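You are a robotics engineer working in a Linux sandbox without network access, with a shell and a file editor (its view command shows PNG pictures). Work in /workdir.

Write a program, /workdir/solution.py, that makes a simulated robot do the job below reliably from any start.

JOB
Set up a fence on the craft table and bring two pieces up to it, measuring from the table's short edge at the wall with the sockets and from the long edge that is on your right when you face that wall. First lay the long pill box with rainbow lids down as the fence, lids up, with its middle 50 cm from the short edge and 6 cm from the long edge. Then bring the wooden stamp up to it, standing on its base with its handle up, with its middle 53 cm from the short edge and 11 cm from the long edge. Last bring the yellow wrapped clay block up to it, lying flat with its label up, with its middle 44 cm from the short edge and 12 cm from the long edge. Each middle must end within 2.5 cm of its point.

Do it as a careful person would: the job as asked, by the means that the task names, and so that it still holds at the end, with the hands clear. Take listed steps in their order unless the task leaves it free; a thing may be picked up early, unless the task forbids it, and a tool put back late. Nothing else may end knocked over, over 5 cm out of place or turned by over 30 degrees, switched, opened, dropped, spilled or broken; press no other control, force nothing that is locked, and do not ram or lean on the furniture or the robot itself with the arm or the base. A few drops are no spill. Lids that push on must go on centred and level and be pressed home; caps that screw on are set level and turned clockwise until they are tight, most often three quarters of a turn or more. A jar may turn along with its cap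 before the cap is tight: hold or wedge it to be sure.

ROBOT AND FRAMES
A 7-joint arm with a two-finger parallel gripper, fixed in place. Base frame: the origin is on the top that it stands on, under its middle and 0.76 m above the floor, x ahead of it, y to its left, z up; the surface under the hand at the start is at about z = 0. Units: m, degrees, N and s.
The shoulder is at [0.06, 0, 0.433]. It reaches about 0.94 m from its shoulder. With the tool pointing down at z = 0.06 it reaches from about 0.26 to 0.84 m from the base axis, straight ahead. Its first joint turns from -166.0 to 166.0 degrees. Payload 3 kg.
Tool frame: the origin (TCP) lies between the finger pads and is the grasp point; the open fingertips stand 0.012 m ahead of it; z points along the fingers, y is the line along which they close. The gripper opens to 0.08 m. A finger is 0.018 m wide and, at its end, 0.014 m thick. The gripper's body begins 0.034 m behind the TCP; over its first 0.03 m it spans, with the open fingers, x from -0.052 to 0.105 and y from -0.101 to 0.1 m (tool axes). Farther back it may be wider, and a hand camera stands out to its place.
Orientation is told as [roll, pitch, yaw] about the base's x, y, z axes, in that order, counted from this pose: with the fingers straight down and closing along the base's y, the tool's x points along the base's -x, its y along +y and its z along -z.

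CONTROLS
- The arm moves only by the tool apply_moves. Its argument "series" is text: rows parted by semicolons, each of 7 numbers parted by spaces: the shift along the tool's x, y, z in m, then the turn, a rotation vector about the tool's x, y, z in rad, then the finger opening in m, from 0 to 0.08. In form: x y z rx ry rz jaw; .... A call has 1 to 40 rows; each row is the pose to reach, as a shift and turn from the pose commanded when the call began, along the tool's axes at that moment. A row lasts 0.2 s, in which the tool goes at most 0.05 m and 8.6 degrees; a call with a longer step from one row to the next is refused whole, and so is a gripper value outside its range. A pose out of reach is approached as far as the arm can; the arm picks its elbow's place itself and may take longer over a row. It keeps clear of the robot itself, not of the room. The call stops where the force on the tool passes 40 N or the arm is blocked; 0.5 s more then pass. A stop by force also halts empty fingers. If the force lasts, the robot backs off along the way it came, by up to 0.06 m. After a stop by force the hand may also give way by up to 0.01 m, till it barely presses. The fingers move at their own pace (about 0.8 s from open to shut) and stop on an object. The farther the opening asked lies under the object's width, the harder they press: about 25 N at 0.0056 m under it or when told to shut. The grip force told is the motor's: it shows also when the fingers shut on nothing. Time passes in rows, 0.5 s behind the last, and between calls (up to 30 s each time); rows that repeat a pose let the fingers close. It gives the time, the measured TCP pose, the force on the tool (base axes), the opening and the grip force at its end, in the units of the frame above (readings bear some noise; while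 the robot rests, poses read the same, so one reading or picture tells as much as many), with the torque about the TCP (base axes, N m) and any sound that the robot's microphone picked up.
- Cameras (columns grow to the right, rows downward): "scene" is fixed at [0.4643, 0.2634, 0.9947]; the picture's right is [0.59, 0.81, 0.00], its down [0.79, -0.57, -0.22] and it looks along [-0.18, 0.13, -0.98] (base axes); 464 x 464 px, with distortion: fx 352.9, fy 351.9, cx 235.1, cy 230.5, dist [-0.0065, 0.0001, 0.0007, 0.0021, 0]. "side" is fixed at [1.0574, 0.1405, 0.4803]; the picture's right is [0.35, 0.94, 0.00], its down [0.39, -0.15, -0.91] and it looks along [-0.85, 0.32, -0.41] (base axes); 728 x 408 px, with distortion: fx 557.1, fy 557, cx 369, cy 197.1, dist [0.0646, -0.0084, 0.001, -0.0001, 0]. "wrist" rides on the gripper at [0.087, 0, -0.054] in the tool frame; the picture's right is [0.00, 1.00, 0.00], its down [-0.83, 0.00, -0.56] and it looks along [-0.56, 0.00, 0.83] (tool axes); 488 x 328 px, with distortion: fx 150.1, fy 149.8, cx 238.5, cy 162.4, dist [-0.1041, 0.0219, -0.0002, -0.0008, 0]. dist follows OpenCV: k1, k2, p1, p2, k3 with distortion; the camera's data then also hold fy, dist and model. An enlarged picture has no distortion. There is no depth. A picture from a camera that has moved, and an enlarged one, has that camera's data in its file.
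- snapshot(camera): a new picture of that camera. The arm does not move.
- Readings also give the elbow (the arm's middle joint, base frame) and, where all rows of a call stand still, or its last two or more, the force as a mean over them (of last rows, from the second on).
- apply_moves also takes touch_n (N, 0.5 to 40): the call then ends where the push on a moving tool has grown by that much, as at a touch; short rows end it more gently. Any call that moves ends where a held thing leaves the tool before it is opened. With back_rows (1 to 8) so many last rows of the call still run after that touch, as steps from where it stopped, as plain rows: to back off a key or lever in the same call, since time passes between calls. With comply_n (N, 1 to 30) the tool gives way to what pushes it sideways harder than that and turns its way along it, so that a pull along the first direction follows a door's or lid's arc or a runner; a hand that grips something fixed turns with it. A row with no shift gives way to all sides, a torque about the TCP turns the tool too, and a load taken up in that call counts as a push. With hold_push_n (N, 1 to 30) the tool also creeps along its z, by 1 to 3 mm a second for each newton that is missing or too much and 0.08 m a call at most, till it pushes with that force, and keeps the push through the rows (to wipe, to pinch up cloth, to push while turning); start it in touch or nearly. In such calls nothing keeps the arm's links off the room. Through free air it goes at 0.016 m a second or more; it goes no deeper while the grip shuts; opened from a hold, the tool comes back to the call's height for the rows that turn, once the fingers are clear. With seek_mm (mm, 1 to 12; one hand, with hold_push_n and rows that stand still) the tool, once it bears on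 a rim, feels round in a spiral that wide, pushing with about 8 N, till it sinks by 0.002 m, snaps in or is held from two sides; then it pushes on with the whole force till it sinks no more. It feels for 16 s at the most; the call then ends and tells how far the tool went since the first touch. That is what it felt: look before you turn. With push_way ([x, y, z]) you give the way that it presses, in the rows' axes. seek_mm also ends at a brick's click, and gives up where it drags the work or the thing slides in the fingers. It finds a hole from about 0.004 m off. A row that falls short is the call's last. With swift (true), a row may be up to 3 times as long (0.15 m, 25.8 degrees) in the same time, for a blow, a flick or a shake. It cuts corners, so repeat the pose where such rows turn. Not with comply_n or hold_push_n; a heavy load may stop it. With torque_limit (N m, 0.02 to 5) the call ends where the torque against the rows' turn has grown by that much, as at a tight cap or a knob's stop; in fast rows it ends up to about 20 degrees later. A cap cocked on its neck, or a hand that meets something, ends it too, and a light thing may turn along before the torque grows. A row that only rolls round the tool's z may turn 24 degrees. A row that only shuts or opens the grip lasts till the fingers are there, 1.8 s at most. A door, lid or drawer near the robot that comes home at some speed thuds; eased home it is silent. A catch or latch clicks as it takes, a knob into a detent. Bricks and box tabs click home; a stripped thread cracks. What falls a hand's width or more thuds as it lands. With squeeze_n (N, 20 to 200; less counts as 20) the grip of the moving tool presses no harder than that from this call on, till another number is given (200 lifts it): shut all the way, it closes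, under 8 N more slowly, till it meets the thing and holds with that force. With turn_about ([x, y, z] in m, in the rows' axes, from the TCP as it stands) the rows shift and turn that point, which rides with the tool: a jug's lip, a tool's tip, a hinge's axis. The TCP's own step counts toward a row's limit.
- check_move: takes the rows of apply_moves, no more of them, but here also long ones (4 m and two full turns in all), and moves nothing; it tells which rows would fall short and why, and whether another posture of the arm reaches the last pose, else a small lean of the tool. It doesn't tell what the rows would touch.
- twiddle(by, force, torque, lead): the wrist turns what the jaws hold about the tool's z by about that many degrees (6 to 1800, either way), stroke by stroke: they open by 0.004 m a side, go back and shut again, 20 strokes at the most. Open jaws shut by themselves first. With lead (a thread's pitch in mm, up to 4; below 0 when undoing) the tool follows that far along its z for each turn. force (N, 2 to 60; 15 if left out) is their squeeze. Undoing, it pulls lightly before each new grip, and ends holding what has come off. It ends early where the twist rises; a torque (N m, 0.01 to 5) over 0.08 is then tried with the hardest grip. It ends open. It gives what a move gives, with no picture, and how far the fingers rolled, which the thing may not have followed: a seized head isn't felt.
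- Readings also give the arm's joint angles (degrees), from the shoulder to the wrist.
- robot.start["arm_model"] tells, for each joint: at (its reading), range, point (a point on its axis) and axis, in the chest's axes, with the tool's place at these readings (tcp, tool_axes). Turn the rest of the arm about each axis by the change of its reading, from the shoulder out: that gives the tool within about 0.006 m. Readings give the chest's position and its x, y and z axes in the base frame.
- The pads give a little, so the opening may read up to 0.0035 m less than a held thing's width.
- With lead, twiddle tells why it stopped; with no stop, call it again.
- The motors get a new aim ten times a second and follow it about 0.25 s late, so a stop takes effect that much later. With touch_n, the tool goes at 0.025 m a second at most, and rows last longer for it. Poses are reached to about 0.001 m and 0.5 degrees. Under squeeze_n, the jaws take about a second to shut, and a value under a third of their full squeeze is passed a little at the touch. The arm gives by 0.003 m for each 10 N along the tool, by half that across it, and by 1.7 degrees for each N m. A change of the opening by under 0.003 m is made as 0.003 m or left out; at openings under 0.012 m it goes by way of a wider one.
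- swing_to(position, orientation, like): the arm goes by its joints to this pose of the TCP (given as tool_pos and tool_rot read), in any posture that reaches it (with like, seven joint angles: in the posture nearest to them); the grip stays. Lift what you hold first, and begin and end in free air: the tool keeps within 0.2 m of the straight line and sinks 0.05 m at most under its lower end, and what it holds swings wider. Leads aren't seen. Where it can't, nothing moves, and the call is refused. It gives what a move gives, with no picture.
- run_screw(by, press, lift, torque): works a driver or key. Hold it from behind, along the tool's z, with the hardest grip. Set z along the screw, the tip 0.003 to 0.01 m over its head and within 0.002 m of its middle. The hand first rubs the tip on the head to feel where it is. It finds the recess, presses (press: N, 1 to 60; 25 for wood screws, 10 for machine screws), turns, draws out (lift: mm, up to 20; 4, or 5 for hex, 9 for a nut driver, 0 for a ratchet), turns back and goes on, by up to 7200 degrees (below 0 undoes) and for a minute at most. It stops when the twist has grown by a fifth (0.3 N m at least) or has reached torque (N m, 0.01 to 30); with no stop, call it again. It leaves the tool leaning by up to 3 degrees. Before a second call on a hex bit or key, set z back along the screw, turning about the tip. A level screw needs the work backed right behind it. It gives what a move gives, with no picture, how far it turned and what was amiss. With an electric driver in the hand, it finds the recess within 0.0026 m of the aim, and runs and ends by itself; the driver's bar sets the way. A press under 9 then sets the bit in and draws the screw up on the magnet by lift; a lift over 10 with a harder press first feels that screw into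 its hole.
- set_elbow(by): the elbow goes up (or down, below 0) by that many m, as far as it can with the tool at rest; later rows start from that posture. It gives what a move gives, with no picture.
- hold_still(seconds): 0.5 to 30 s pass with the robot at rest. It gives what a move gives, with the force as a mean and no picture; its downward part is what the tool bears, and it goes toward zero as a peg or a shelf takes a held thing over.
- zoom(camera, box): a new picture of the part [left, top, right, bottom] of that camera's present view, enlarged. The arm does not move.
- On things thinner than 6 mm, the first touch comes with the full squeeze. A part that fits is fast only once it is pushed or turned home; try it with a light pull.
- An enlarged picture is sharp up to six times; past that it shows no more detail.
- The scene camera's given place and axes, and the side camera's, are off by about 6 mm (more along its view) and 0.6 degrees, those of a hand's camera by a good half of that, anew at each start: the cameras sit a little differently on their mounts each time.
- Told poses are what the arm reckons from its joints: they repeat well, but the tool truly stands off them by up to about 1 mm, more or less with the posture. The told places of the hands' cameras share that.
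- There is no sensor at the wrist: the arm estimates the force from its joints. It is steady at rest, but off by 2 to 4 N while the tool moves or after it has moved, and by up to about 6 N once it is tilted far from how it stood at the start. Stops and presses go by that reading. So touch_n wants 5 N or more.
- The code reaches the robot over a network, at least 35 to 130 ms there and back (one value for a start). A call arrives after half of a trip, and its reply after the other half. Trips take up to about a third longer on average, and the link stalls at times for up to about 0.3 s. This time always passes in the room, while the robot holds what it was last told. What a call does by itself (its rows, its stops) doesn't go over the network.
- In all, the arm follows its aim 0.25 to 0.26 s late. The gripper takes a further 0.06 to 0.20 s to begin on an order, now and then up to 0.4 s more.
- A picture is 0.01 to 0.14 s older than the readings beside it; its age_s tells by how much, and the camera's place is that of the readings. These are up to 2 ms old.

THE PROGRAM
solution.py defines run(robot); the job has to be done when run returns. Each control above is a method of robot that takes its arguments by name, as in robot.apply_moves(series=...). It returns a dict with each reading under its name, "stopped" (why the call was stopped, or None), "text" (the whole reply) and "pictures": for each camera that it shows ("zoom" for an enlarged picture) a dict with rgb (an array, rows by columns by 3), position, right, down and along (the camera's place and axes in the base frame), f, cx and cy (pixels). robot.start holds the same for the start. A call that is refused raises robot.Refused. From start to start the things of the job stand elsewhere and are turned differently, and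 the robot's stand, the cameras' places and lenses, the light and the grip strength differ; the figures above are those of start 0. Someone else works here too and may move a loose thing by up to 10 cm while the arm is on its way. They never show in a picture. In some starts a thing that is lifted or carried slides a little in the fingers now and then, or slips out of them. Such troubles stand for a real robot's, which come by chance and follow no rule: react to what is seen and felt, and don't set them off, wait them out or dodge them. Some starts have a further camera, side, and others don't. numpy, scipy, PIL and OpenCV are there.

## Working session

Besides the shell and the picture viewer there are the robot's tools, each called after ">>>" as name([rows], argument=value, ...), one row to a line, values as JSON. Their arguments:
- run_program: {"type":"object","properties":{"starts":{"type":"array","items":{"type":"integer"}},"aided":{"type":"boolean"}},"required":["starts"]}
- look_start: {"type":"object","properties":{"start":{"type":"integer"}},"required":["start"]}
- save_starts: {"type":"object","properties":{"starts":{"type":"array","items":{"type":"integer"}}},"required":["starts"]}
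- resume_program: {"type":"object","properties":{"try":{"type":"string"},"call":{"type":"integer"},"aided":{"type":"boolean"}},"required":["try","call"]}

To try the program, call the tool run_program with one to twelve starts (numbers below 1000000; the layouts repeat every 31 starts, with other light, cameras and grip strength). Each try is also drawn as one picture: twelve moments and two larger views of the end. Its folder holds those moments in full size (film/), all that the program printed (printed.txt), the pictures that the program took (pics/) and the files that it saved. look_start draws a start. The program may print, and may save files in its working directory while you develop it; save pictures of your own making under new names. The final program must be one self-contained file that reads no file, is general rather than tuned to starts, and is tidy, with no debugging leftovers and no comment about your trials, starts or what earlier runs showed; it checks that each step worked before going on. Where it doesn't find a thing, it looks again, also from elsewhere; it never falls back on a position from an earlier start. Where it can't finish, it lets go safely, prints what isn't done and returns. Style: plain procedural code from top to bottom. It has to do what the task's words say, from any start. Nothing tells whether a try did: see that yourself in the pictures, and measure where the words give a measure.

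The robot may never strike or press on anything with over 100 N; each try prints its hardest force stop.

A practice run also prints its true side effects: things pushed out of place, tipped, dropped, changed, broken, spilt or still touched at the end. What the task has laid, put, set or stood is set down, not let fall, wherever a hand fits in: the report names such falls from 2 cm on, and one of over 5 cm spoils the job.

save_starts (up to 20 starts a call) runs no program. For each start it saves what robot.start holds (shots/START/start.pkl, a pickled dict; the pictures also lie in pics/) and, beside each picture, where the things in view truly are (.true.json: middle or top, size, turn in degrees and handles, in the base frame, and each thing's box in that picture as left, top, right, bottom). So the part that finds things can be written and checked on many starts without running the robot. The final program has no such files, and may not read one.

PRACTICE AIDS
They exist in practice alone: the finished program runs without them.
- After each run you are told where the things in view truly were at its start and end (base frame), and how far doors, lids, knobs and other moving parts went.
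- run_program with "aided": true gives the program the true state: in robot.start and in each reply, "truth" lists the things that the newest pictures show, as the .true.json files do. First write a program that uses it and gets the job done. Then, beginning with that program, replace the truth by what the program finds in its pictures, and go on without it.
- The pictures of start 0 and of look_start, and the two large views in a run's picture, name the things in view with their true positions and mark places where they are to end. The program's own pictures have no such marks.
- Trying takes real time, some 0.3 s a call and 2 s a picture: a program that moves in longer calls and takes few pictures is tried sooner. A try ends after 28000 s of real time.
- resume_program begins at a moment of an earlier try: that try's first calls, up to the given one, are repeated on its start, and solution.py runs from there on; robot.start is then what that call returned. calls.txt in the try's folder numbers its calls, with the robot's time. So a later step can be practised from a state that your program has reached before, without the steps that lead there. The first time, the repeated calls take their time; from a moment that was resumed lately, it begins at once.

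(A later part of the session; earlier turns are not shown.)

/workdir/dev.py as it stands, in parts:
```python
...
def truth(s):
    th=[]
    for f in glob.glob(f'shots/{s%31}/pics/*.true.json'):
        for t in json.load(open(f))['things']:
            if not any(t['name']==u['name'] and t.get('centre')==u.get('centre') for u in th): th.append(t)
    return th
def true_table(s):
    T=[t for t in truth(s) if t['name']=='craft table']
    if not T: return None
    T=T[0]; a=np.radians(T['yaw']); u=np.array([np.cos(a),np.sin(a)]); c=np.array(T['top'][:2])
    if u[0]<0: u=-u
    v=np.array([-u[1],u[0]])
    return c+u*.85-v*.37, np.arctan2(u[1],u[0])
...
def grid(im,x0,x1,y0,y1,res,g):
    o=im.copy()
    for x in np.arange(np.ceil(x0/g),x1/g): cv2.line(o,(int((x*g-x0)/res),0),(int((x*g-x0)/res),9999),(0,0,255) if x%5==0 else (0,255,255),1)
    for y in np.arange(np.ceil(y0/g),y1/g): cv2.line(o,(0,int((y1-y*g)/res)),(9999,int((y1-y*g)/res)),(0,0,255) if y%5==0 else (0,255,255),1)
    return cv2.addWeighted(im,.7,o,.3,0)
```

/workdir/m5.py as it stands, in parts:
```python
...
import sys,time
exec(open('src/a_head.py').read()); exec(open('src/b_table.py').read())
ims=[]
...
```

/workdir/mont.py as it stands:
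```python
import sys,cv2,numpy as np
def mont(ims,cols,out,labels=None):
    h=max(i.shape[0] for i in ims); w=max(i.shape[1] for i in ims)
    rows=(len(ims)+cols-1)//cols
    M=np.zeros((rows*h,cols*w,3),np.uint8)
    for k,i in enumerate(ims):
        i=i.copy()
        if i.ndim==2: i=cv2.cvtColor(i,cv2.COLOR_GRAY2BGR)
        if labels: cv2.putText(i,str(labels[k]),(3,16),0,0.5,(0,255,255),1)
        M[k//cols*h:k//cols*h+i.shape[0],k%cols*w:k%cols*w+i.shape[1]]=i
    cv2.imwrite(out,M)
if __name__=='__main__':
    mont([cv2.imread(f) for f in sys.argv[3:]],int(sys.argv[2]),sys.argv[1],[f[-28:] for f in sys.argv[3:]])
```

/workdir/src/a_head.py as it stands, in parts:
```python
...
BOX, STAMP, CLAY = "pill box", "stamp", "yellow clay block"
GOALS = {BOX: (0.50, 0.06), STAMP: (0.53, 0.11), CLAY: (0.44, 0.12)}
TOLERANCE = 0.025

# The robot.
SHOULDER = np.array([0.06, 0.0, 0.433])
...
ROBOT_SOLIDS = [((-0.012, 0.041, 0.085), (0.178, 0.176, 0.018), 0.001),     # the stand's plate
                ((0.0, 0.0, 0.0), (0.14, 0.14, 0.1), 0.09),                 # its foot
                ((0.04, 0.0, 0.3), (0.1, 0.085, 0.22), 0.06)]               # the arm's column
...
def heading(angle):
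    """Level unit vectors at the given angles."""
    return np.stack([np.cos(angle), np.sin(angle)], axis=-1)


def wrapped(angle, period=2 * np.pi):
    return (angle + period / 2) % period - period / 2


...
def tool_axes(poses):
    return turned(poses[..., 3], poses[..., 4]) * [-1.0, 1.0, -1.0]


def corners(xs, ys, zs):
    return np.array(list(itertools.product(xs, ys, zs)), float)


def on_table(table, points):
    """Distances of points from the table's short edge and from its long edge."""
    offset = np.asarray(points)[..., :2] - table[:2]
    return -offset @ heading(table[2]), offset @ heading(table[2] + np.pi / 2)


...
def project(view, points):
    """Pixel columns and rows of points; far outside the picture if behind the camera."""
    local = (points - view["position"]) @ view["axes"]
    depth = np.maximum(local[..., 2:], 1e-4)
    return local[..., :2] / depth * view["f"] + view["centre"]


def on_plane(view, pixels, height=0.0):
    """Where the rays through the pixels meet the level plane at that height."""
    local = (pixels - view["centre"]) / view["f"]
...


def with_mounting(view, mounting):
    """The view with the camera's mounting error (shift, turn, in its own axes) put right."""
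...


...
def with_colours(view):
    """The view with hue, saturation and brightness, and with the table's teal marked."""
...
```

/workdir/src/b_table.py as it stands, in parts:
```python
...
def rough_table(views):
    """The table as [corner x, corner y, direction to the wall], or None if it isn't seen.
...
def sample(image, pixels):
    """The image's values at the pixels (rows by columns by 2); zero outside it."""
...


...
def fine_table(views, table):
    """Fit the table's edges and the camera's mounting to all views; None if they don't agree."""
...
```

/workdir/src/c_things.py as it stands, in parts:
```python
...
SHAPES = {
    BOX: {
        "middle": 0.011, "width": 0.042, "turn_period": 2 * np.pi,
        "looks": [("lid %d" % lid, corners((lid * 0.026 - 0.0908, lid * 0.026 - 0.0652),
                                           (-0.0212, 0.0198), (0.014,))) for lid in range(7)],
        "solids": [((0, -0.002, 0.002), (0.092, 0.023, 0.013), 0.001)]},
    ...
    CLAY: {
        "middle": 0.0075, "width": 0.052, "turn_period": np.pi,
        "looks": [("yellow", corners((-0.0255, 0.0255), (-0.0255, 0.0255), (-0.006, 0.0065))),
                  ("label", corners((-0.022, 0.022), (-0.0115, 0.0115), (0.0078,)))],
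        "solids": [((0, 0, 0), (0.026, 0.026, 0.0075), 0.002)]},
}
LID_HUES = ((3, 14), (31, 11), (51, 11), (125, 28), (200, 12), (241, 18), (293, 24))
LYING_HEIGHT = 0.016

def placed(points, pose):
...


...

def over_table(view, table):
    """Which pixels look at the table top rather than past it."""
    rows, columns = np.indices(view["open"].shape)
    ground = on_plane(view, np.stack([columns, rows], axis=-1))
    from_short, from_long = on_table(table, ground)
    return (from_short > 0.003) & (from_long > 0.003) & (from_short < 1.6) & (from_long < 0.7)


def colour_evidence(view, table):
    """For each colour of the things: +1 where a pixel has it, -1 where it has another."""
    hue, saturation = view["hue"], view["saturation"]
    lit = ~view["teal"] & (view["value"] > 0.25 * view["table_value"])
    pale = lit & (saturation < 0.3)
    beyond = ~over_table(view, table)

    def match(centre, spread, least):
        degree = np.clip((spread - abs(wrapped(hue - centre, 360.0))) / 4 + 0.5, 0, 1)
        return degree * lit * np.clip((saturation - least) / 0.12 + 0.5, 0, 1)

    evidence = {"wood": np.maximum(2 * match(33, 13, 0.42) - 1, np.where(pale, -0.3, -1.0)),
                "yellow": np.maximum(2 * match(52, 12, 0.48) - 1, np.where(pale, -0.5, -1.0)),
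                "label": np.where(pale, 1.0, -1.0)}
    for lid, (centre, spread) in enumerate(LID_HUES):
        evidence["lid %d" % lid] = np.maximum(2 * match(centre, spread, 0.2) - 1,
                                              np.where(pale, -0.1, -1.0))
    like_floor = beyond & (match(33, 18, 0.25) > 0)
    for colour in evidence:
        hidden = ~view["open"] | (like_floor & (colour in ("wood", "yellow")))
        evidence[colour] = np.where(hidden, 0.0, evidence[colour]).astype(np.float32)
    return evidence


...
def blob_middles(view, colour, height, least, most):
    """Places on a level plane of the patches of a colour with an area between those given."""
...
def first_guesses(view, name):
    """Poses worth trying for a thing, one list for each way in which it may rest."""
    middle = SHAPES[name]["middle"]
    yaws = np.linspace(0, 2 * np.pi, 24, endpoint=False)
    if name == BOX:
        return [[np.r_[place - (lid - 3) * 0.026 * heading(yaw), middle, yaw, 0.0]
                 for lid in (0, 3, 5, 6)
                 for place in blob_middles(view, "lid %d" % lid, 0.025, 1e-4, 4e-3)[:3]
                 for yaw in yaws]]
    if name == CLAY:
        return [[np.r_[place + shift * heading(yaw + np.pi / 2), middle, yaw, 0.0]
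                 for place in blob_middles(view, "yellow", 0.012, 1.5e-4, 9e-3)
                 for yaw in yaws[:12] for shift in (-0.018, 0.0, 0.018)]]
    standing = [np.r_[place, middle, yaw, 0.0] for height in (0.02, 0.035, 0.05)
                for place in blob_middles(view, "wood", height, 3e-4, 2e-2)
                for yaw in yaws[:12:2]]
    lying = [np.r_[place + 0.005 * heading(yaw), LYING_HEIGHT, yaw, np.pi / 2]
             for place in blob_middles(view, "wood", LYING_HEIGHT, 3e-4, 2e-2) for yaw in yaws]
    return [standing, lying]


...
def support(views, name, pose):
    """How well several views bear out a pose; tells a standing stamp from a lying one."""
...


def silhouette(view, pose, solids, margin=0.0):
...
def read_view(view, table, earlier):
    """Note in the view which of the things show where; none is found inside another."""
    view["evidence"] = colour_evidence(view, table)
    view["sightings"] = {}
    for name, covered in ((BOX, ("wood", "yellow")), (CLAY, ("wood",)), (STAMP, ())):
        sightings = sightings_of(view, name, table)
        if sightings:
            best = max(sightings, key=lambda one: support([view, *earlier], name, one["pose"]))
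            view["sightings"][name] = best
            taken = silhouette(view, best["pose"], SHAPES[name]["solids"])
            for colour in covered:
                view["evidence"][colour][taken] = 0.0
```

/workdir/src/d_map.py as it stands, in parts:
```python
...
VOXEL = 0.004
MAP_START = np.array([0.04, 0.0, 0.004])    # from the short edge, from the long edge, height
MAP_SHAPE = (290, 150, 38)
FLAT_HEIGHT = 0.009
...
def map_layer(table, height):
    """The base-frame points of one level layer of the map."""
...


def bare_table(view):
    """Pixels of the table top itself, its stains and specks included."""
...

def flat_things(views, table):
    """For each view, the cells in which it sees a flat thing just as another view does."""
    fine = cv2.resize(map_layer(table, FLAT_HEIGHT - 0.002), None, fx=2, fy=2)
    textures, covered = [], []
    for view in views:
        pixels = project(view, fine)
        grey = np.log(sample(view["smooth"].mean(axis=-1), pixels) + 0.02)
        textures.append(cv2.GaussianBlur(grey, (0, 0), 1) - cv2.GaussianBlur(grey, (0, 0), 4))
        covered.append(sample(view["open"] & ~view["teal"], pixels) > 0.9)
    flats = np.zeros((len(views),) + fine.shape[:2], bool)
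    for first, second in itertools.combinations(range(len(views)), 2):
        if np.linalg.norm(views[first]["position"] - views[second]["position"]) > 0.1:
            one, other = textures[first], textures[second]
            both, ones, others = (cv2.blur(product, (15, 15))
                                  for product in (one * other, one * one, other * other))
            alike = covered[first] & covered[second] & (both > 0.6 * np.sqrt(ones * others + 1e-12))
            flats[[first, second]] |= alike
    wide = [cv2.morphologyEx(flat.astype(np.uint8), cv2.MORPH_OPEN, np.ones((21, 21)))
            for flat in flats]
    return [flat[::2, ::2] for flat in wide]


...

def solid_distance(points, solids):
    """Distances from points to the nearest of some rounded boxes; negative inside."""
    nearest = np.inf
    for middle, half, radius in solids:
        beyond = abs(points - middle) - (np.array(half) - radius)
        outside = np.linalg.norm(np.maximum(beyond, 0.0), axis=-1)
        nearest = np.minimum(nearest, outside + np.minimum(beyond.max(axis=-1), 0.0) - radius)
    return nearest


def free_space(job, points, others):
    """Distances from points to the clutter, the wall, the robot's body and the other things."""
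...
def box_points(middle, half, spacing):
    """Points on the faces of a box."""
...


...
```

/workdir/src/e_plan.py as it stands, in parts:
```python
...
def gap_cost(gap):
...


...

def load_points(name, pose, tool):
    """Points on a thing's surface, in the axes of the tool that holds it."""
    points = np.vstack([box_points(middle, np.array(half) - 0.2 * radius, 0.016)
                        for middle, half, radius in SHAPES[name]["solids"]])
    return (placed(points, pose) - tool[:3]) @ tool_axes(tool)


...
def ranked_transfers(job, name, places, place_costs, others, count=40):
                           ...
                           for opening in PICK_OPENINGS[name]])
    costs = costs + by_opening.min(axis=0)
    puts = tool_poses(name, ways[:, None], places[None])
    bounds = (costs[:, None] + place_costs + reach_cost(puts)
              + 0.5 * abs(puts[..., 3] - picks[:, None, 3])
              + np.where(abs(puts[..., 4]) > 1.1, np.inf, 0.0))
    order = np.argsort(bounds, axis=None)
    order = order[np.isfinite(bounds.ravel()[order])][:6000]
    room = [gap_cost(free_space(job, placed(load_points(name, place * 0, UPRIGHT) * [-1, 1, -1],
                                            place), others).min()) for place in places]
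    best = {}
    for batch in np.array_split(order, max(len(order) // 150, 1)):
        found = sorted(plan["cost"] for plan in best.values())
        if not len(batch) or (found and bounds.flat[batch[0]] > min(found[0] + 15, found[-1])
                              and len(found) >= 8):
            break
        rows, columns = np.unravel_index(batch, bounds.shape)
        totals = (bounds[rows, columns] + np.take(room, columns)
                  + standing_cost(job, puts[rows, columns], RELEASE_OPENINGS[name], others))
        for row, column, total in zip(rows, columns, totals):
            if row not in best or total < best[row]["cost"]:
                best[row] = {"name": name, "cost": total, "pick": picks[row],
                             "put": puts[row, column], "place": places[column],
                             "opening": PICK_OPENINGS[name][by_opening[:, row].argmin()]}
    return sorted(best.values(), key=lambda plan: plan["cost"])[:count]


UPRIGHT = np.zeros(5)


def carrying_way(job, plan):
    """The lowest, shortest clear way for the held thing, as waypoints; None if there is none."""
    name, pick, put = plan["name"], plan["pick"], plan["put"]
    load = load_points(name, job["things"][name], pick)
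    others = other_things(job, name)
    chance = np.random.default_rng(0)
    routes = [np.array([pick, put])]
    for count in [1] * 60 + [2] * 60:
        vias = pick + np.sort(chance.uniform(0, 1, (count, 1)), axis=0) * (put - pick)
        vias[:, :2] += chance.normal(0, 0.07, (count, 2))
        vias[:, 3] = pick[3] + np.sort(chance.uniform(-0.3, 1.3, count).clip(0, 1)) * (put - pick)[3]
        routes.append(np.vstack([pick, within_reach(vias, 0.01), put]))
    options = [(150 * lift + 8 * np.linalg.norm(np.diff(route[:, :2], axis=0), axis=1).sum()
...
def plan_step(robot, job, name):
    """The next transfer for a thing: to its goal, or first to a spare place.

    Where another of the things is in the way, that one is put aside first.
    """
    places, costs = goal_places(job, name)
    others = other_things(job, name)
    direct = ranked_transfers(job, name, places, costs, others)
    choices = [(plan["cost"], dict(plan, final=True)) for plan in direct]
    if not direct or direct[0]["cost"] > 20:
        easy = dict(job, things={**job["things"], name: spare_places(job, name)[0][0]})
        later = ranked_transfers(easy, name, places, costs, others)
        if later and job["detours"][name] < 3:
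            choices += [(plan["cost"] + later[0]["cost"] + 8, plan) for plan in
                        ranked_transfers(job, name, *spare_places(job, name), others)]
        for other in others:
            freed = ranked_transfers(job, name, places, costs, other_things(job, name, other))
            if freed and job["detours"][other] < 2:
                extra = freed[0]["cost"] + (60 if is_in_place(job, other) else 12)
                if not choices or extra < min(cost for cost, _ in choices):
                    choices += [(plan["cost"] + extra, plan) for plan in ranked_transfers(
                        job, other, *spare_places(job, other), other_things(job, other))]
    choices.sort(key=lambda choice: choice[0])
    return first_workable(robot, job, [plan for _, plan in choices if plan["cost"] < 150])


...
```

View /workdir/start0/pics/000_scene.png

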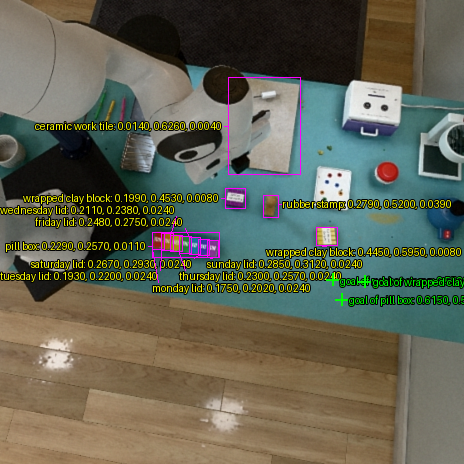

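```bash
cd /workdir; cat > m9.py <<'E'
from dev import *
t,n0,V=pickle.load(open('runs/006_start6/survey.pkl','rb'))
mont([np.ascontiguousarray(v['rgb'][...,::-1]) for v in V],3,'viz/b.png',list(range(len(V))))
for t in truth(6): print({k:t[k] for k in t if k in('name','centre','top','size','yaw')})
E
python m9.py
```

```text
{'name': 'pill box', 'centre': [0.429, -0.313, 0.011], 'size': [0.184, 0.042, 0.022], 'yaw': -45.0}
{'name': 'craft table', 'top': [0.276, -0.007, 0.0], 'size': [1.66, 0.7], 'yaw': -45.0}
{'name': 'rubber stamp', 'centre': [0.504, -0.617, 0.039], 'size': [0.062, 0.032, 0.078], 'yaw': 45.0}
{'name': 'wrapped clay block', 'centre': [0.633, -0.589, 0.008], 'size': [0.052, 0.052, 0.015], 'yaw': -36.0}
{'name': 'glass eye', 'centre': [0.491, -0.176, 0.006], 'size': [0.014, 0.014, 0.005], 'yaw': 115.0}
{'name': 'glass eye', 'centre': [0.511, -0.166, 0.006], 'size': [0.014, 0.014, 0.005], 'yaw': -165.0}
{'name': 'glass eye', 'centre': [0.458, -0.194, 0.006], 'size': [0.014, 0.014, 0.005], 'yaw': 35.0}
{'name': 'clay offcut', 'centre': [0.538, -0.092, 0.002], 'size': [0.017, 0.017, 0.005], 'yaw': -25.0}
{'name': 'glass eye', 'centre': [0.535, -0.181, 0.006], 'size': [0.014, 0.014, 0.005], 'yaw': -125.0}
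{'name': 'glass eye', 'centre': [0.508, -0.202, 0.006], 'size': [0.014, 0.014, 0.005], 'yaw': 155.0}
{'name': 'finished eye tray', 'centre': [0.491, -0.202, 0.005], 'size': [0.1, 0.125, 0.009], 'yaw': -45.0}
{'name': 'glass eye', 'centre': [0.45, -0.214, 0.006], 'size': [0.014, 0.014, 0.005], 'yaw': -45.0}
{'name': 'clay offcut', 'centre': [0.568, -0.095, 0.002], 'size': [0.018, 0.017, 0.005], 'yaw': 45.0}
{'name': 'glass eye', 'centre': [0.5, -0.228, 0.006], 'size': [0.014, 0.014, 0.005], 'yaw': 75.0}
{'name': 'wrapped clay block', 'centre': [0.355, -0.171, 0.008], 'size': [0.052, 0.052, 0.015], 'yaw': -45.0}
{'name': 'glass eye', 'centre': [0.48, -0.25, 0.006], 'size': [0.014, 0.014, 0.005], 'yaw': -5.0}
```

View /workdir/viz/b.png

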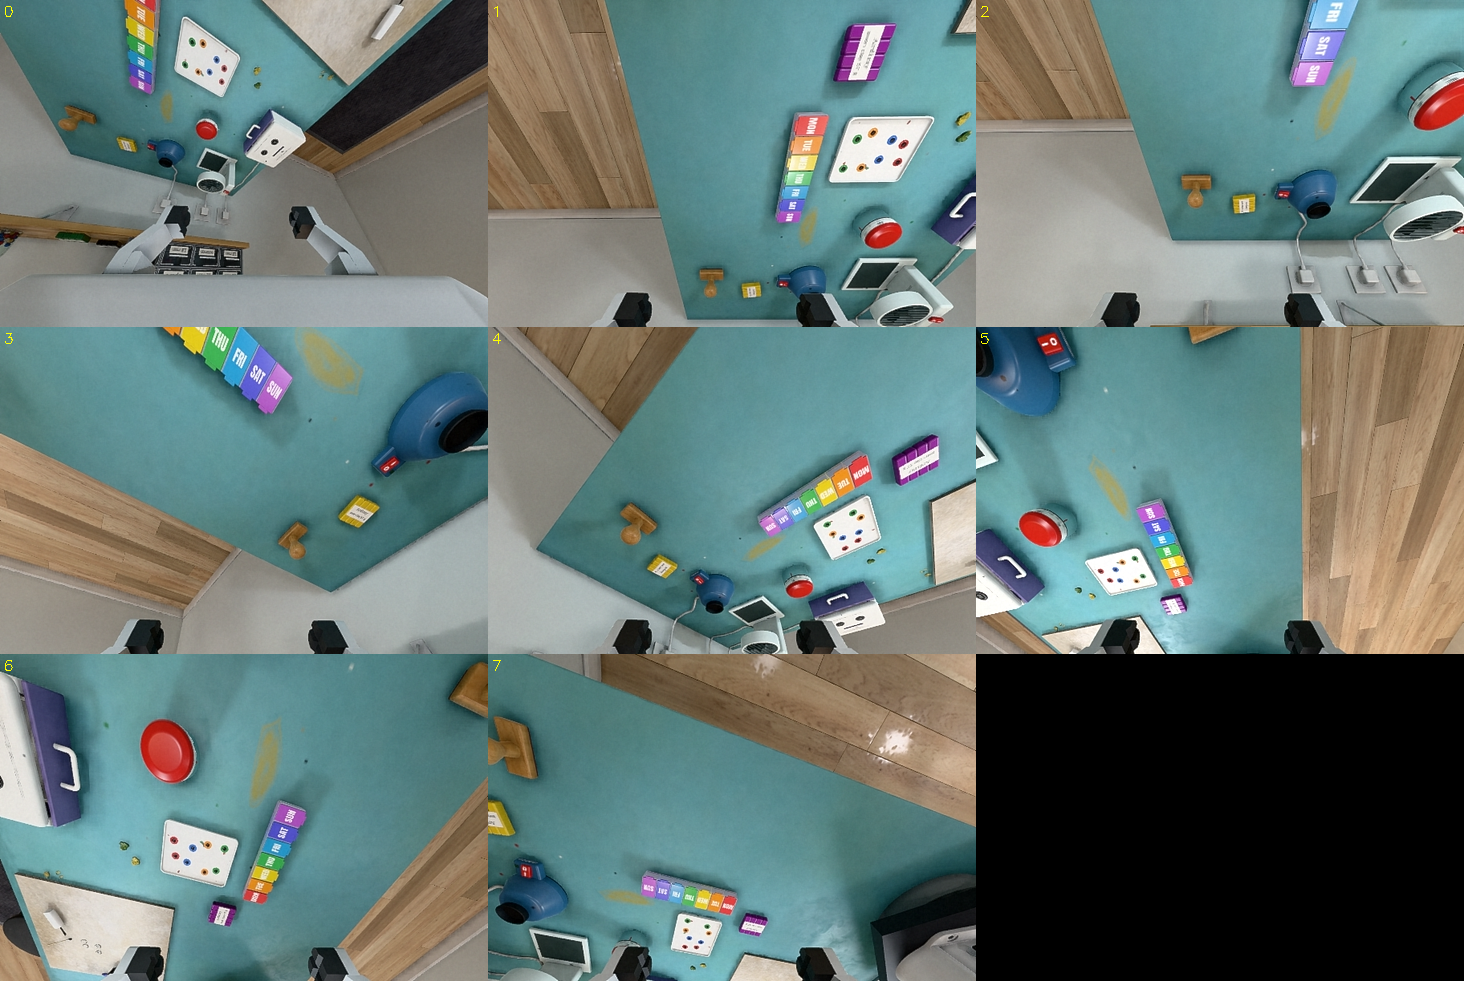

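```bash
cd /workdir; cat > m10.py <<'E'
from dev import *
for f in ('a_head',): exec(open(f'src/{f}.py').read())
for s in range(20):
    tt=true_table(s)
    if tt is None: print(s,'no table',[(t['name'][:8],t.get('centre'),t.get('yaw')) for t in truth(s) if t['name'] in('pill box','rubber stamp','wrapped clay block','finished eye tray','ceramic work tile')]); continue
    T=np.r_[tt[0],tt[1]]
    out='%2d a%4.0f sh(%.2f,%.2f)'%(s,np.degrees(T[2]),*on_table(T,SHOULDER))
    for t in truth(s):
        if t['name'] in('pill box','rubber stamp','wrapped clay block'):
            u,v=on_table(T,np.array(t['centre'])); r=np.linalg.norm(np.array(t['centre'][:2])-SHOULDER[:2])
            out+=' %s(%.2f,%.2f,%d r%.2f)'%(t['name'][:4],u,v,wrapped(t['yaw']-np.degrees(T[2]),360),r)
    print(out)
print(set(t['name'] for s in range(20) for t in truth(s)))
E
python m10.py
```

```text
 0 a  45 sh(1.26,0.09) pill(0.96,0.15,0 r0.31) rubb(0.74,0.30,90 r0.56) wrap(0.57,0.24,101 r0.71) wrap(0.84,0.31,0 r0.47)
 1 a   0 sh(1.24,0.13) pill(0.91,0.21,0 r0.34) rubb(0.64,0.25,90 r0.61) wrap(0.41,0.36,-48 r0.87) wrap(0.83,0.31,0 r0.44)
 2 a   0 sh(0.99,0.18) pill(0.67,0.23,0 r0.32) rubb(0.63,0.09,90 r0.38) wrap(0.39,0.31,-59 r0.61) wrap(0.75,0.35,0 r0.29)
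 3 a  45 sh(1.01,0.09) pill(0.68,0.10,0 r0.33) rubb(0.38,0.16,90 r0.63) wrap(0.50,0.23,51 r0.53) wrap(0.78,0.31,0 r0.32)
 4 a  45 sh(1.01,0.09) pill(0.55,0.26,0 r0.49) rubb(0.65,0.06,90 r0.36) wrap(0.33,0.23,177 r0.69)
 5 a  45 sh(1.06,0.14) pill(0.65,0.07,0 r0.41) rubb(0.66,0.26,90 r0.41) wrap(0.55,0.26,33 r0.52)
 6 a -45 sh(1.01,0.22) pill(0.53,0.26,0 r0.48) rubb(0.26,0.10,90 r0.76) wrap(0.19,0.21,9 r0.82) wrap(0.68,0.31,0 r0.34)
 7 a   0 sh(0.94,0.13) pill(0.68,0.20,0 r0.27) rubb(0.66,0.27,90 r0.31) wrap(0.49,0.20,-1 r0.46)
 8 a   0 sh(1.14,0.13) pill(0.73,0.05,0 r0.41) rubb(0.79,0.26,90 r0.37) wrap(0.45,0.21,60 r0.70) wrap(0.87,0.31,0 r0.32)
 9 a  45 sh(1.11,0.14) pill(0.84,0.07,0 r0.27) rubb(0.46,0.24,90 r0.66) wrap(0.69,0.22,-11 r0.43)
10 no table [('pill box', [0.261, 0.018, 0.011], 0.0), ('rubber s', [0.698, 0.036, 0.039], 90.0), ('wrapped ', [0.526, 0.074, 0.008], -106.0), ('finished', [0.49, 0.255, 0.005], 0.0), ('wrapped ', [0.258, 0.18, 0.008], 0.0)]
11 a  45 sh(1.06,0.09) pill(0.83,0.04,0 r0.23) rubb(0.67,0.04,90 r0.39) wrap(0.35,0.33,-46 r0.75) wrap(0.81,0.31,0 r0.33)
12 no table [('pill box', [0.231, 0.434, 0.011], 45.0), ('rubber s', [0.323, 0.299, 0.039], 135.0), ('wrapped ', [0.499, 0.623, 0.008], 68.0), ('finished', [0.202, 0.562, 0.005], 45.0)]
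13 a  45 sh(1.01,0.19) pill(0.68,0.15,0 r0.33) rubb(0.28,0.17,90 r0.73) wrap(0.42,0.33,63 r0.61) wrap(0.71,0.31,0 r0.32)
14 a   0 sh(1.14,0.13) pill(0.94,0.25,0 r0.23) rubb(0.56,0.22,90 r0.58) wrap(0.32,0.08,85 r0.82)
15 a  45 sh(1.06,0.14) pill(0.70,0.18,0 r0.36) rubb(0.25,0.21,90 r0.81) wrap(0.33,0.22,-85 r0.73) wrap(0.72,0.31,0 r0.38)
16 a   0 sh(0.99,0.18) pill(0.76,0.24,0 r0.24) rubb(0.39,0.34,90 r0.62) wrap(0.27,0.08,0 r0.73)
17 a  45 sh(1.01,0.09) pill(0.66,0.02,0 r0.36) rubb(0.27,0.23,90 r0.75) wrap(0.42,0.36,-122 r0.65)
18 a   0 sh(1.09,0.18) pill(0.88,0.11,0 r0.22) rubb(0.45,0.21,90 r0.64) wrap(0.39,0.33,-86 r0.72) wrap(0.75,0.37,0 r0.39)
19 a  45 sh(1.06,0.14) pill(0.73,0.37,0 r0.40) rubb(0.75,0.02,90 r0.32) wrap(0.36,0.12,118 r0.70)
{'wrapped clay block', 'clay modelling tool', 'kitchen timer', 'clay offcut', 'thirty second key', 'thursday lid', 'finished eye tray', 'craft table', 'monday lid', 'wednesday lid', 'blank glass cabochon', 'rubber stamp', 'dial', 'nail polish bottle', 'ceramic work tile', 'tuesday lid', 'glass eye', 'friday lid', 'sunday lid', 'pill box', 'painted glass cabochon', 'saturday lid'}
```

View /workdir/viz/a.png

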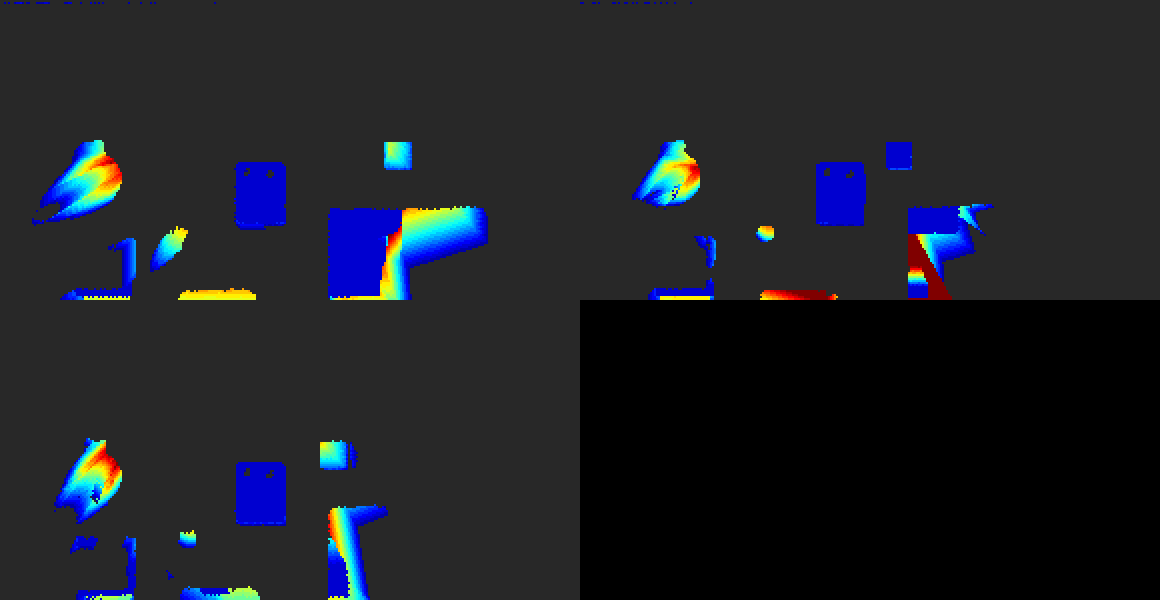

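```bash
cd /workdir; cat > m10.py <<'E'
from dev import *
seen=set()
for s in range(20):
    for t in truth(s):
        if t['name'] in('kitchen timer','dial','thirty second key','nail polish bottle','clay modelling tool') and t['name'] not in seen:
            seen.add(t['name']); print(s,{k:t[k] for k in t if k!='box'})
for f in ('a_head','b_table','c_things','d_map','e_plan'): exec(open(f'src/{f}.py').read())
ims=[]
for s in (1,6,17):
    t,n0,V=pickle.load(open(f'runs/006_start{s}/survey.pkl','rb'))
    V=[with_colours(with_mounting(v,np.zeros(6))) for v in V]
    t,m=fine_table(V,rough_table(V[1:3])); V=[with_mounting(v,m) for v in V]
    P=[x for x in truth(s) if x['name']=='wrapped clay block']
    print(s,[x['centre'] for x in P])
    if len(P)>1:
      for v in V:
        px=project(v,np.array(P[1]['centre'])).astype(int)
        if 20<px[0]<468 and 20<px[1]<300:
            w=(slice(px[1]-20,px[1]+20),slice(px[0]-20,px[0]+20)); m=(abs(v['hue'][w]-295)<40)&(v['saturation'][w]>.3)
            print(m.sum(),*[np.percentile(v[k][w][m],[5,50,95]).round(2) for k in('hue','saturation','value')],round(float(v['table_value']),2))
E
python m10.py
```

```text
0 {'name': 'nail polish bottle', 'centre': [-0.038, 0.534, 0.031], 'size': [0.033, 0.032, 0.045], 'yaw': 21.0, 'tilt': 0, 'foot_top_z': [0.008, 0.053]}
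0 {'name': 'clay modelling tool', 'centre': [-0.035, 0.493, 0.012], 'size': [0.149, 0.011, 0.007], 'yaw': -38.0, 'tilt': 0, 'foot_top_z': [0.008, 0.015]}
4 {'name': 'dial', 'centre': [0.226, 0.665, 0.048], 'moves': 'turns', 'axis': [0.0, 0.0, -1.0], 'pivot': [0.226, 0.665, 0.039], 'now': 0.0, 'shut_open': [0.0, 355.0]}
7 {'name': 'kitchen timer', 'centre': [0.58, 0.31, 0.017], 'size': [0.062, 0.062, 0.034], 'yaw': 0.0, 'tilt': 0, 'foot_top_z': [0.0, 0.035]}
7 {'name': 'thirty second key', 'centre': [0.5, 0.497, 0.075], 'handles': [[0.5, 0.497, 0.076]], 'moves': 'slides', 'axis': [0.0, 0.0, -1.0], 'now': -0.0, 'shut_open': [0.0, 0.002]}
1 [[0.895, 0.226, 0.008], [0.465, 0.18, 0.008]]
710 [271.63 303.05 319.54] [0.35 0.56 0.9 ] [0.2  0.46 0.58] 0.46
119 [264.03 292.61 298.35] [0.33 0.54 0.78] [0.19 0.28 0.54] 0.48
390 [267.84 298.36 302.95] [0.36 0.69 0.82] [0.21 0.43 0.49] 0.52
268 [262.42 295.78 302.9 ] [0.33 0.62 0.91] [0.21 0.44 0.6 ] 0.49
6 [[0.633, -0.589, 0.008], [0.355, -0.171, 0.008]]
741 [283.41 298.29 300.74] [0.42 0.69 0.84] [0.27 0.56 0.68] 0.56
720 [272.1  296.15 299.3 ] [0.38 0.64 0.9 ] [0.24 0.56 0.67] 0.59
148 [263.01 289.4  294.15] [0.32 0.48 0.75] [0.27 0.46 0.79] 0.6
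287 [268.12 297.61 302.5 ] [0.35 0.64 0.84] [0.16 0.45 0.53] 0.55
256 [264.66 294.77 299.65] [0.34 0.59 0.83] [0.24 0.53 0.62] 0.52
17 [[0.286, 0.607, 0.008]]
```

```bash
cd /workdir; cp -r src src_v0; python - <<'E'
import re
def sub(f,a,b):
    s=open(f).read(); assert s.count(a)==1,(f,a,s.count(a)); open(f,'w').write(s.replace(a,b))
sub('src/a_head.py','''TOLERANCE = 0.025
''','''TOLERANCE = 0.025
BYSTANDER = "purple clay block"
''')
c='src/c_things.py'
sub(c,'''    CLAY: {
        "middle": 0.0075, "width": 0.052, "turn_period": np.pi,
        "looks": [("yellow", corners((-0.0255, 0.0255), (-0.0255, 0.0255), (-0.006, 0.0065))),
                  ("label", corners((-0.022, 0.022), (-0.0115, 0.0115), (0.0078,)))],
        "solids": [((0, 0, 0), (0.026, 0.026, 0.0075), 0.002)]},
}
''','''    **{name: {
        "middle": 0.0075, "width": 0.052, "turn_period": np.pi / 2,
        "looks": [(colour, corners((-0.0255, 0.0255), (-0.0255, 0.0255), (-0.006, 0.0065))),
                  ("label", corners((-0.022, 0.022), (-0.0115, 0.0115), (0.0078,)))],
        "solids": [((0, 0, 0), (0.026, 0.026, 0.0075), 0.002)]}
       for name, colour in ((CLAY, "yellow"), (BYSTANDER, "purple"))},
}
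''')
sub(c,'''def over_table(view, table):''','''def over_table(view, table, margin):''')
sub(c,'''(from_short > 0.003) & (from_long > 0.003)''','''(from_short > margin) & (from_long > margin)''')
sub(c,'''~over_table(view, table)''','''~over_table(view, table, 0.003)''')
sub(c,'''                "label": np''','''                "purple": np.maximum(2 * match(296, 26, 0.35) - 1, np.where(pale, -0.5, -1.0)),
                "label": np''')
sub(c,'''    if name == CLAY:
        return [[np.r_[place + shift * heading(yaw + np.pi / 2), middle, yaw, 0.0]
                 for place in blob_middles(view, "yellow", 0.012, 1.5e-4, 9e-3)''','''    if name != STAMP:
        return [[np.r_[place + shift * heading(yaw + np.pi / 2), middle, yaw, 0.0]
                 for place in blob_middles(view, SHAPES[name]["looks"][0][0], 0.012, 1.5e-4, 9e-3)''')
sub(c,'''    for name, covered in ((BOX, ("wood", "yellow")), (CLAY, ("wood",)), (STAMP, ())):''','''    for name, covered in ((BOX, ("wood", "yellow", "purple")), (CLAY, ("wood",)), (STAMP, ()),
                          (BYSTANDER, ())):''')
d='src/d_map.py'
s=open(d).read()
i=s.index('def flat_things'); j=s.index('def solid_distance')
s=s[:i]+'''def flat_cells(view, earlier, table):
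    """The map's cells in which the view sees a flat thing just as an earlier one did."""
    pixels = project(view, cv2.resize(map_layer(table, FLAT_HEIGHT - 0.002), None, fx=2, fy=2))
    grey = np.log(sample(view["smooth"].mean(axis=-1), pixels) + 0.02)
    view["texture"] = cv2.GaussianBlur(grey, (0, 0), 1) - cv2.GaussianBlur(grey, (0, 0), 4)
    view["covered"] = sample(view["open"] & ~view["teal"], pixels) > 0.9
    flat = np.zeros(grey.shape, np.uint8)
    for other in earlier:
        if np.linalg.norm(view["position"] - other["position"]) > 0.1:
            both, ones, others = (cv2.blur(first["texture"] * second["texture"], (15, 15)) for
                                  first, second in ((view, other), (view, view), (other, other)))
            flat |= (view["covered"] & other["covered"]
                     & (both > 0.6 * np.sqrt(abs(ones * others) + 1e-12)))
    return cv2.morphologyEx(flat, cv2.MORPH_OPEN, np.ones((21, 21)))[::2, ::2]


def add_to_map(job, view):
    """Mark voxels as free where the view sees the table through them, else count a hit."""
    table = job["table"]
    known = silhouette(view, np.zeros(5), ROBOT_SOLIDS, 0.008)
    poses = {**job["things"], **{name: one["pose"] for name, one in view["sightings"].items()}}
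    for name, pose in poses.items():
        known |= silhouette(view, pose, SHAPES[name]["solids"], 0.005)
    rows, columns = np.indices(known.shape)
    cells = on_plane(view, np.stack([columns, rows], axis=-1), FLAT_HEIGHT - 0.002)
    cells = (np.dstack(on_table(table, cells)) - MAP_START[:2]) / VOXEL
    on_flat = sample(flat_cells(view, job["mapped"], table), cells[..., ::-1]) > 0.99
    usable = view["open"] & ~known & over_table(view, table, 0.008)
    dark = view["value"] < 0.2 * view["table_value"]
    kinds = np.select([usable & bare_table(view), usable & on_flat, usable & ~dark], [1, 2, 3], 0)
    ground = map_layer(table, 0.0)
    for level in range(MAP_SHAPE[2]):
        height = MAP_START[2] + VOXEL * level
        pixels = project(view, ground + [0, 0, height]).astype(np.float32)
        kind = cv2.remap(kinds.astype(np.uint8), pixels, None, cv2.INTER_NEAREST)
        job["free"][..., level] |= (kind == 1) | ((kind == 2) & (height > FLAT_HEIGHT))
        job["hits"][..., level] += kind > 1
    job["mapped"].append({key: view[key] for key in ("position", "texture", "covered")})


def clutter_distances(job):
    """Distances to whatever else stands on the table, on the map's grid.

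    Shiny sides mirror the table's colour, so all that lies under a filled voxel is filled too.
    """
    labels, count = ndimage.label((job["hits"] >= 2) & ~job["free"])
    low = np.bincount(labels[..., :12].ravel(), minlength=count + 1) >= 8
    filled = low[labels] & (labels > 0)
    filled = np.logical_or.accumulate(filled[..., ::-1], axis=2)[..., ::-1]
    if not filled.any():
        return np.ones(MAP_SHAPE, np.float32)
    return (ndimage.distance_transform_edt(~filled) * VOXEL - VOXEL / 2).astype(np.float32)


'''+s[j:]
open(d,'w').write(s)
e='src/e_plan.py'
sub(e,'''def load_points(name, pose, tool):
    """Points on a thing's surface, in the axes of the tool that holds it."""
    points = np.vstack([box_points(middle, np.array(half) - 0.2 * radius, 0.016)
                        for middle, half, radius in SHAPES[name]["solids"]])
    return (placed(points, pose) - tool[:3]) @ tool_axes(tool)
''','''def surface_points(name):
    return np.vstack([box_points(middle, np.array(half) - 0.2 * radius, 0.016)
                      for middle, half, radius in SHAPES[name]["solids"]])
''')
sub(e,'''    room = [gap_cost(free_space(job, placed(load_points(name, place * 0, UPRIGHT) * [-1, 1, -1],
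                                            place), others).min()) for place in places]
''','''    surface = surface_points(name)
    room = [gap_cost(free_space(job, placed(surface, place), others).min()) for place in places]
''')
sub(e,'''UPRIGHT = np.zeros(5)


''','')
sub(e,'''    load = load_points(name, job["things"][name], pick)
''','''    load = (placed(surface_points(name), job["things"][name]) - pick[:3]) @ tool_axes(pick)
''')
sub(e,'''"cost": total, "pick": picks[row],''','''"cost": total, "grip": ways[row], "pick": picks[row],''')
sub(e,'''        for other in others:
''','''        for other in set(others) & set(GOALS):
''')
E
cat > m8.py <<'E'
from dev import *
import sys,time
for f in ('a_head','b_table','c_things','d_map','e_plan'): exec(open(f'src/{f}.py').read())
ims=[]
for s in (1,6,17):
    t,n0,V=pickle.load(open(f'runs/006_start{s}/survey.pkl','rb'))
    V=[with_colours(with_mounting(v,np.zeros(6))) for v in V]
    t,m=fine_table(V,rough_table(V[1:3])); V=[with_mounting(v,m) for v in V]
    for i,v in enumerate(V): read_view(v,t,V[:i])
    things={}
    for n in SHAPES:
        c=[v['sightings'][n]['pose'] for v in V if n in v['sightings']]
        if c: things[n]=max(c,key=lambda p:support(V,n,p))
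    print(things.get(BYSTANDER),[v['sightings'][BYSTANDER]['pose'][:2].round(3) for v in V if BYSTANDER in v['sightings']])
    job=dict(table=t,things=things,free=np.zeros(MAP_SHAPE,bool),hits=np.zeros(MAP_SHAPE,np.uint8),mapped=[])
    t0=time.time()
    for v in V: add_to_map(job,v)
    t1=time.time(); D=clutter_distances(job); print(t1-t0,time.time()-t1)
    H=(D<0).sum(2)*.004
    im=cv2.applyColorMap(np.clip(H/.1*255,0,255).astype('u1').T,cv2.COLORMAP_JET); im[H.T==0]=40
    ims.append(cv2.resize(im,None,fx=2,fy=2,interpolation=0))
    pickle.dump({'table':t,'things':things,'clutter':D},open(f'viz/job{s}.pkl','wb'))
mont(ims,2,'viz/a.png')
E
python m8.py
```

```text
[0.46610216 0.18092394 0.0075     3.12479327 0.        ] [array([0.466, 0.181]), array([0.466, 0.181]), array([0.462, 0.18 ]), array([0.463, 0.184])]
1.977520227432251 1.0254113674163818
[ 0.35546567 -0.17010195  0.0075      2.35479327  0.        ] [array([ 0.358, -0.172]), array([ 0.355, -0.17 ]), array([ 0.353, -0.17 ]), array([ 0.354, -0.169])]
1.449476718902588 0.768110990524292
[0.11512601 0.3699233  0.0075     0.78539816 0.        ] [array([0.115, 0.37 ]), array([0.114, 0.369]), array([0.112, 0.367]), array([0.112, 0.368])]
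1.475250244140625 0.7276322841644287
```

View /workdir/viz/a.png

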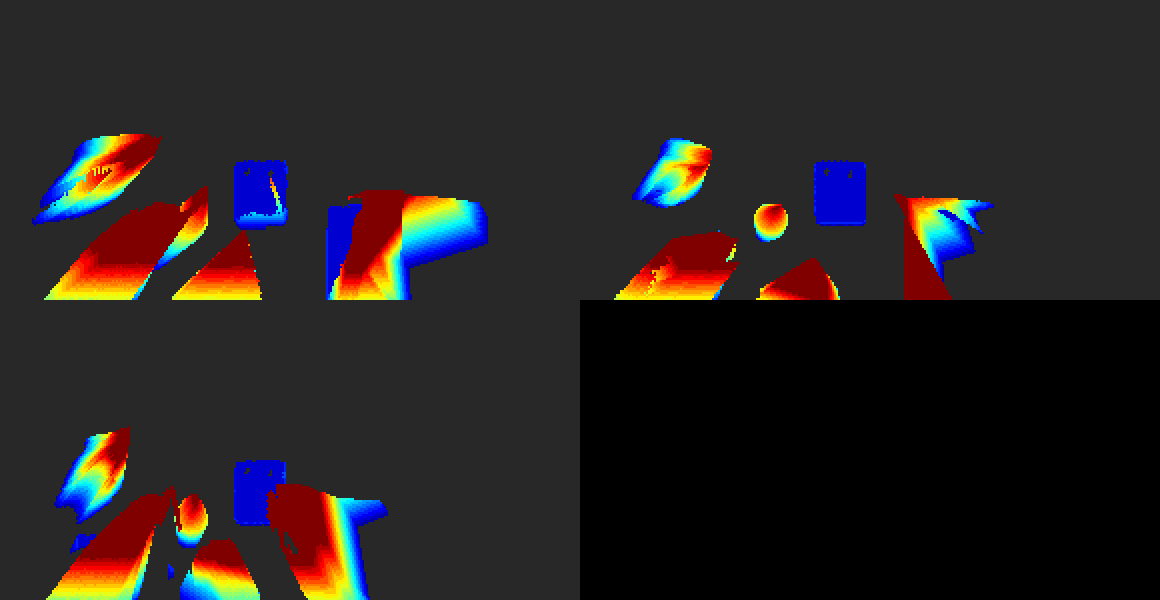

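```bash
cd /workdir; python - <<'E'
def sub(f,a,b):
    s=open(f).read(); assert s.count(a)==1,(f,a,s.count(a)); open(f,'w').write(s.replace(a,b))
sub('src/d_map.py','''    Shiny sides mirror the table's colour, so all that lies under a filled voxel is filled too.
    """
    labels, count = ndimage.label((job["hits"] >= 2) & ~job["free"])
    low = np.bincount(labels[..., :12].ravel(), minlength=count + 1) >= 8
    filled = low[labels] & (labels > 0)
    filled = np.logical_or.accumulate(filled[..., ::-1], axis=2)[..., ::-1]
''','''    Shiny sides mirror the table's colour, so a low voxel with many hits is filled underneath.
    """
    filled = (job["hits"] >= 2) & ~job["free"]
    certain = (filled & (job["hits"] >= 4))[..., 10::-1]
    filled[..., 10::-1] |= np.logical_or.accumulate(certain, axis=2)
    filled = np.logical_and.accumulate(filled, axis=2)
''')
E
python m8.py | tail -1
```

```text
1.5355803966522217 0.8116302490234375
```

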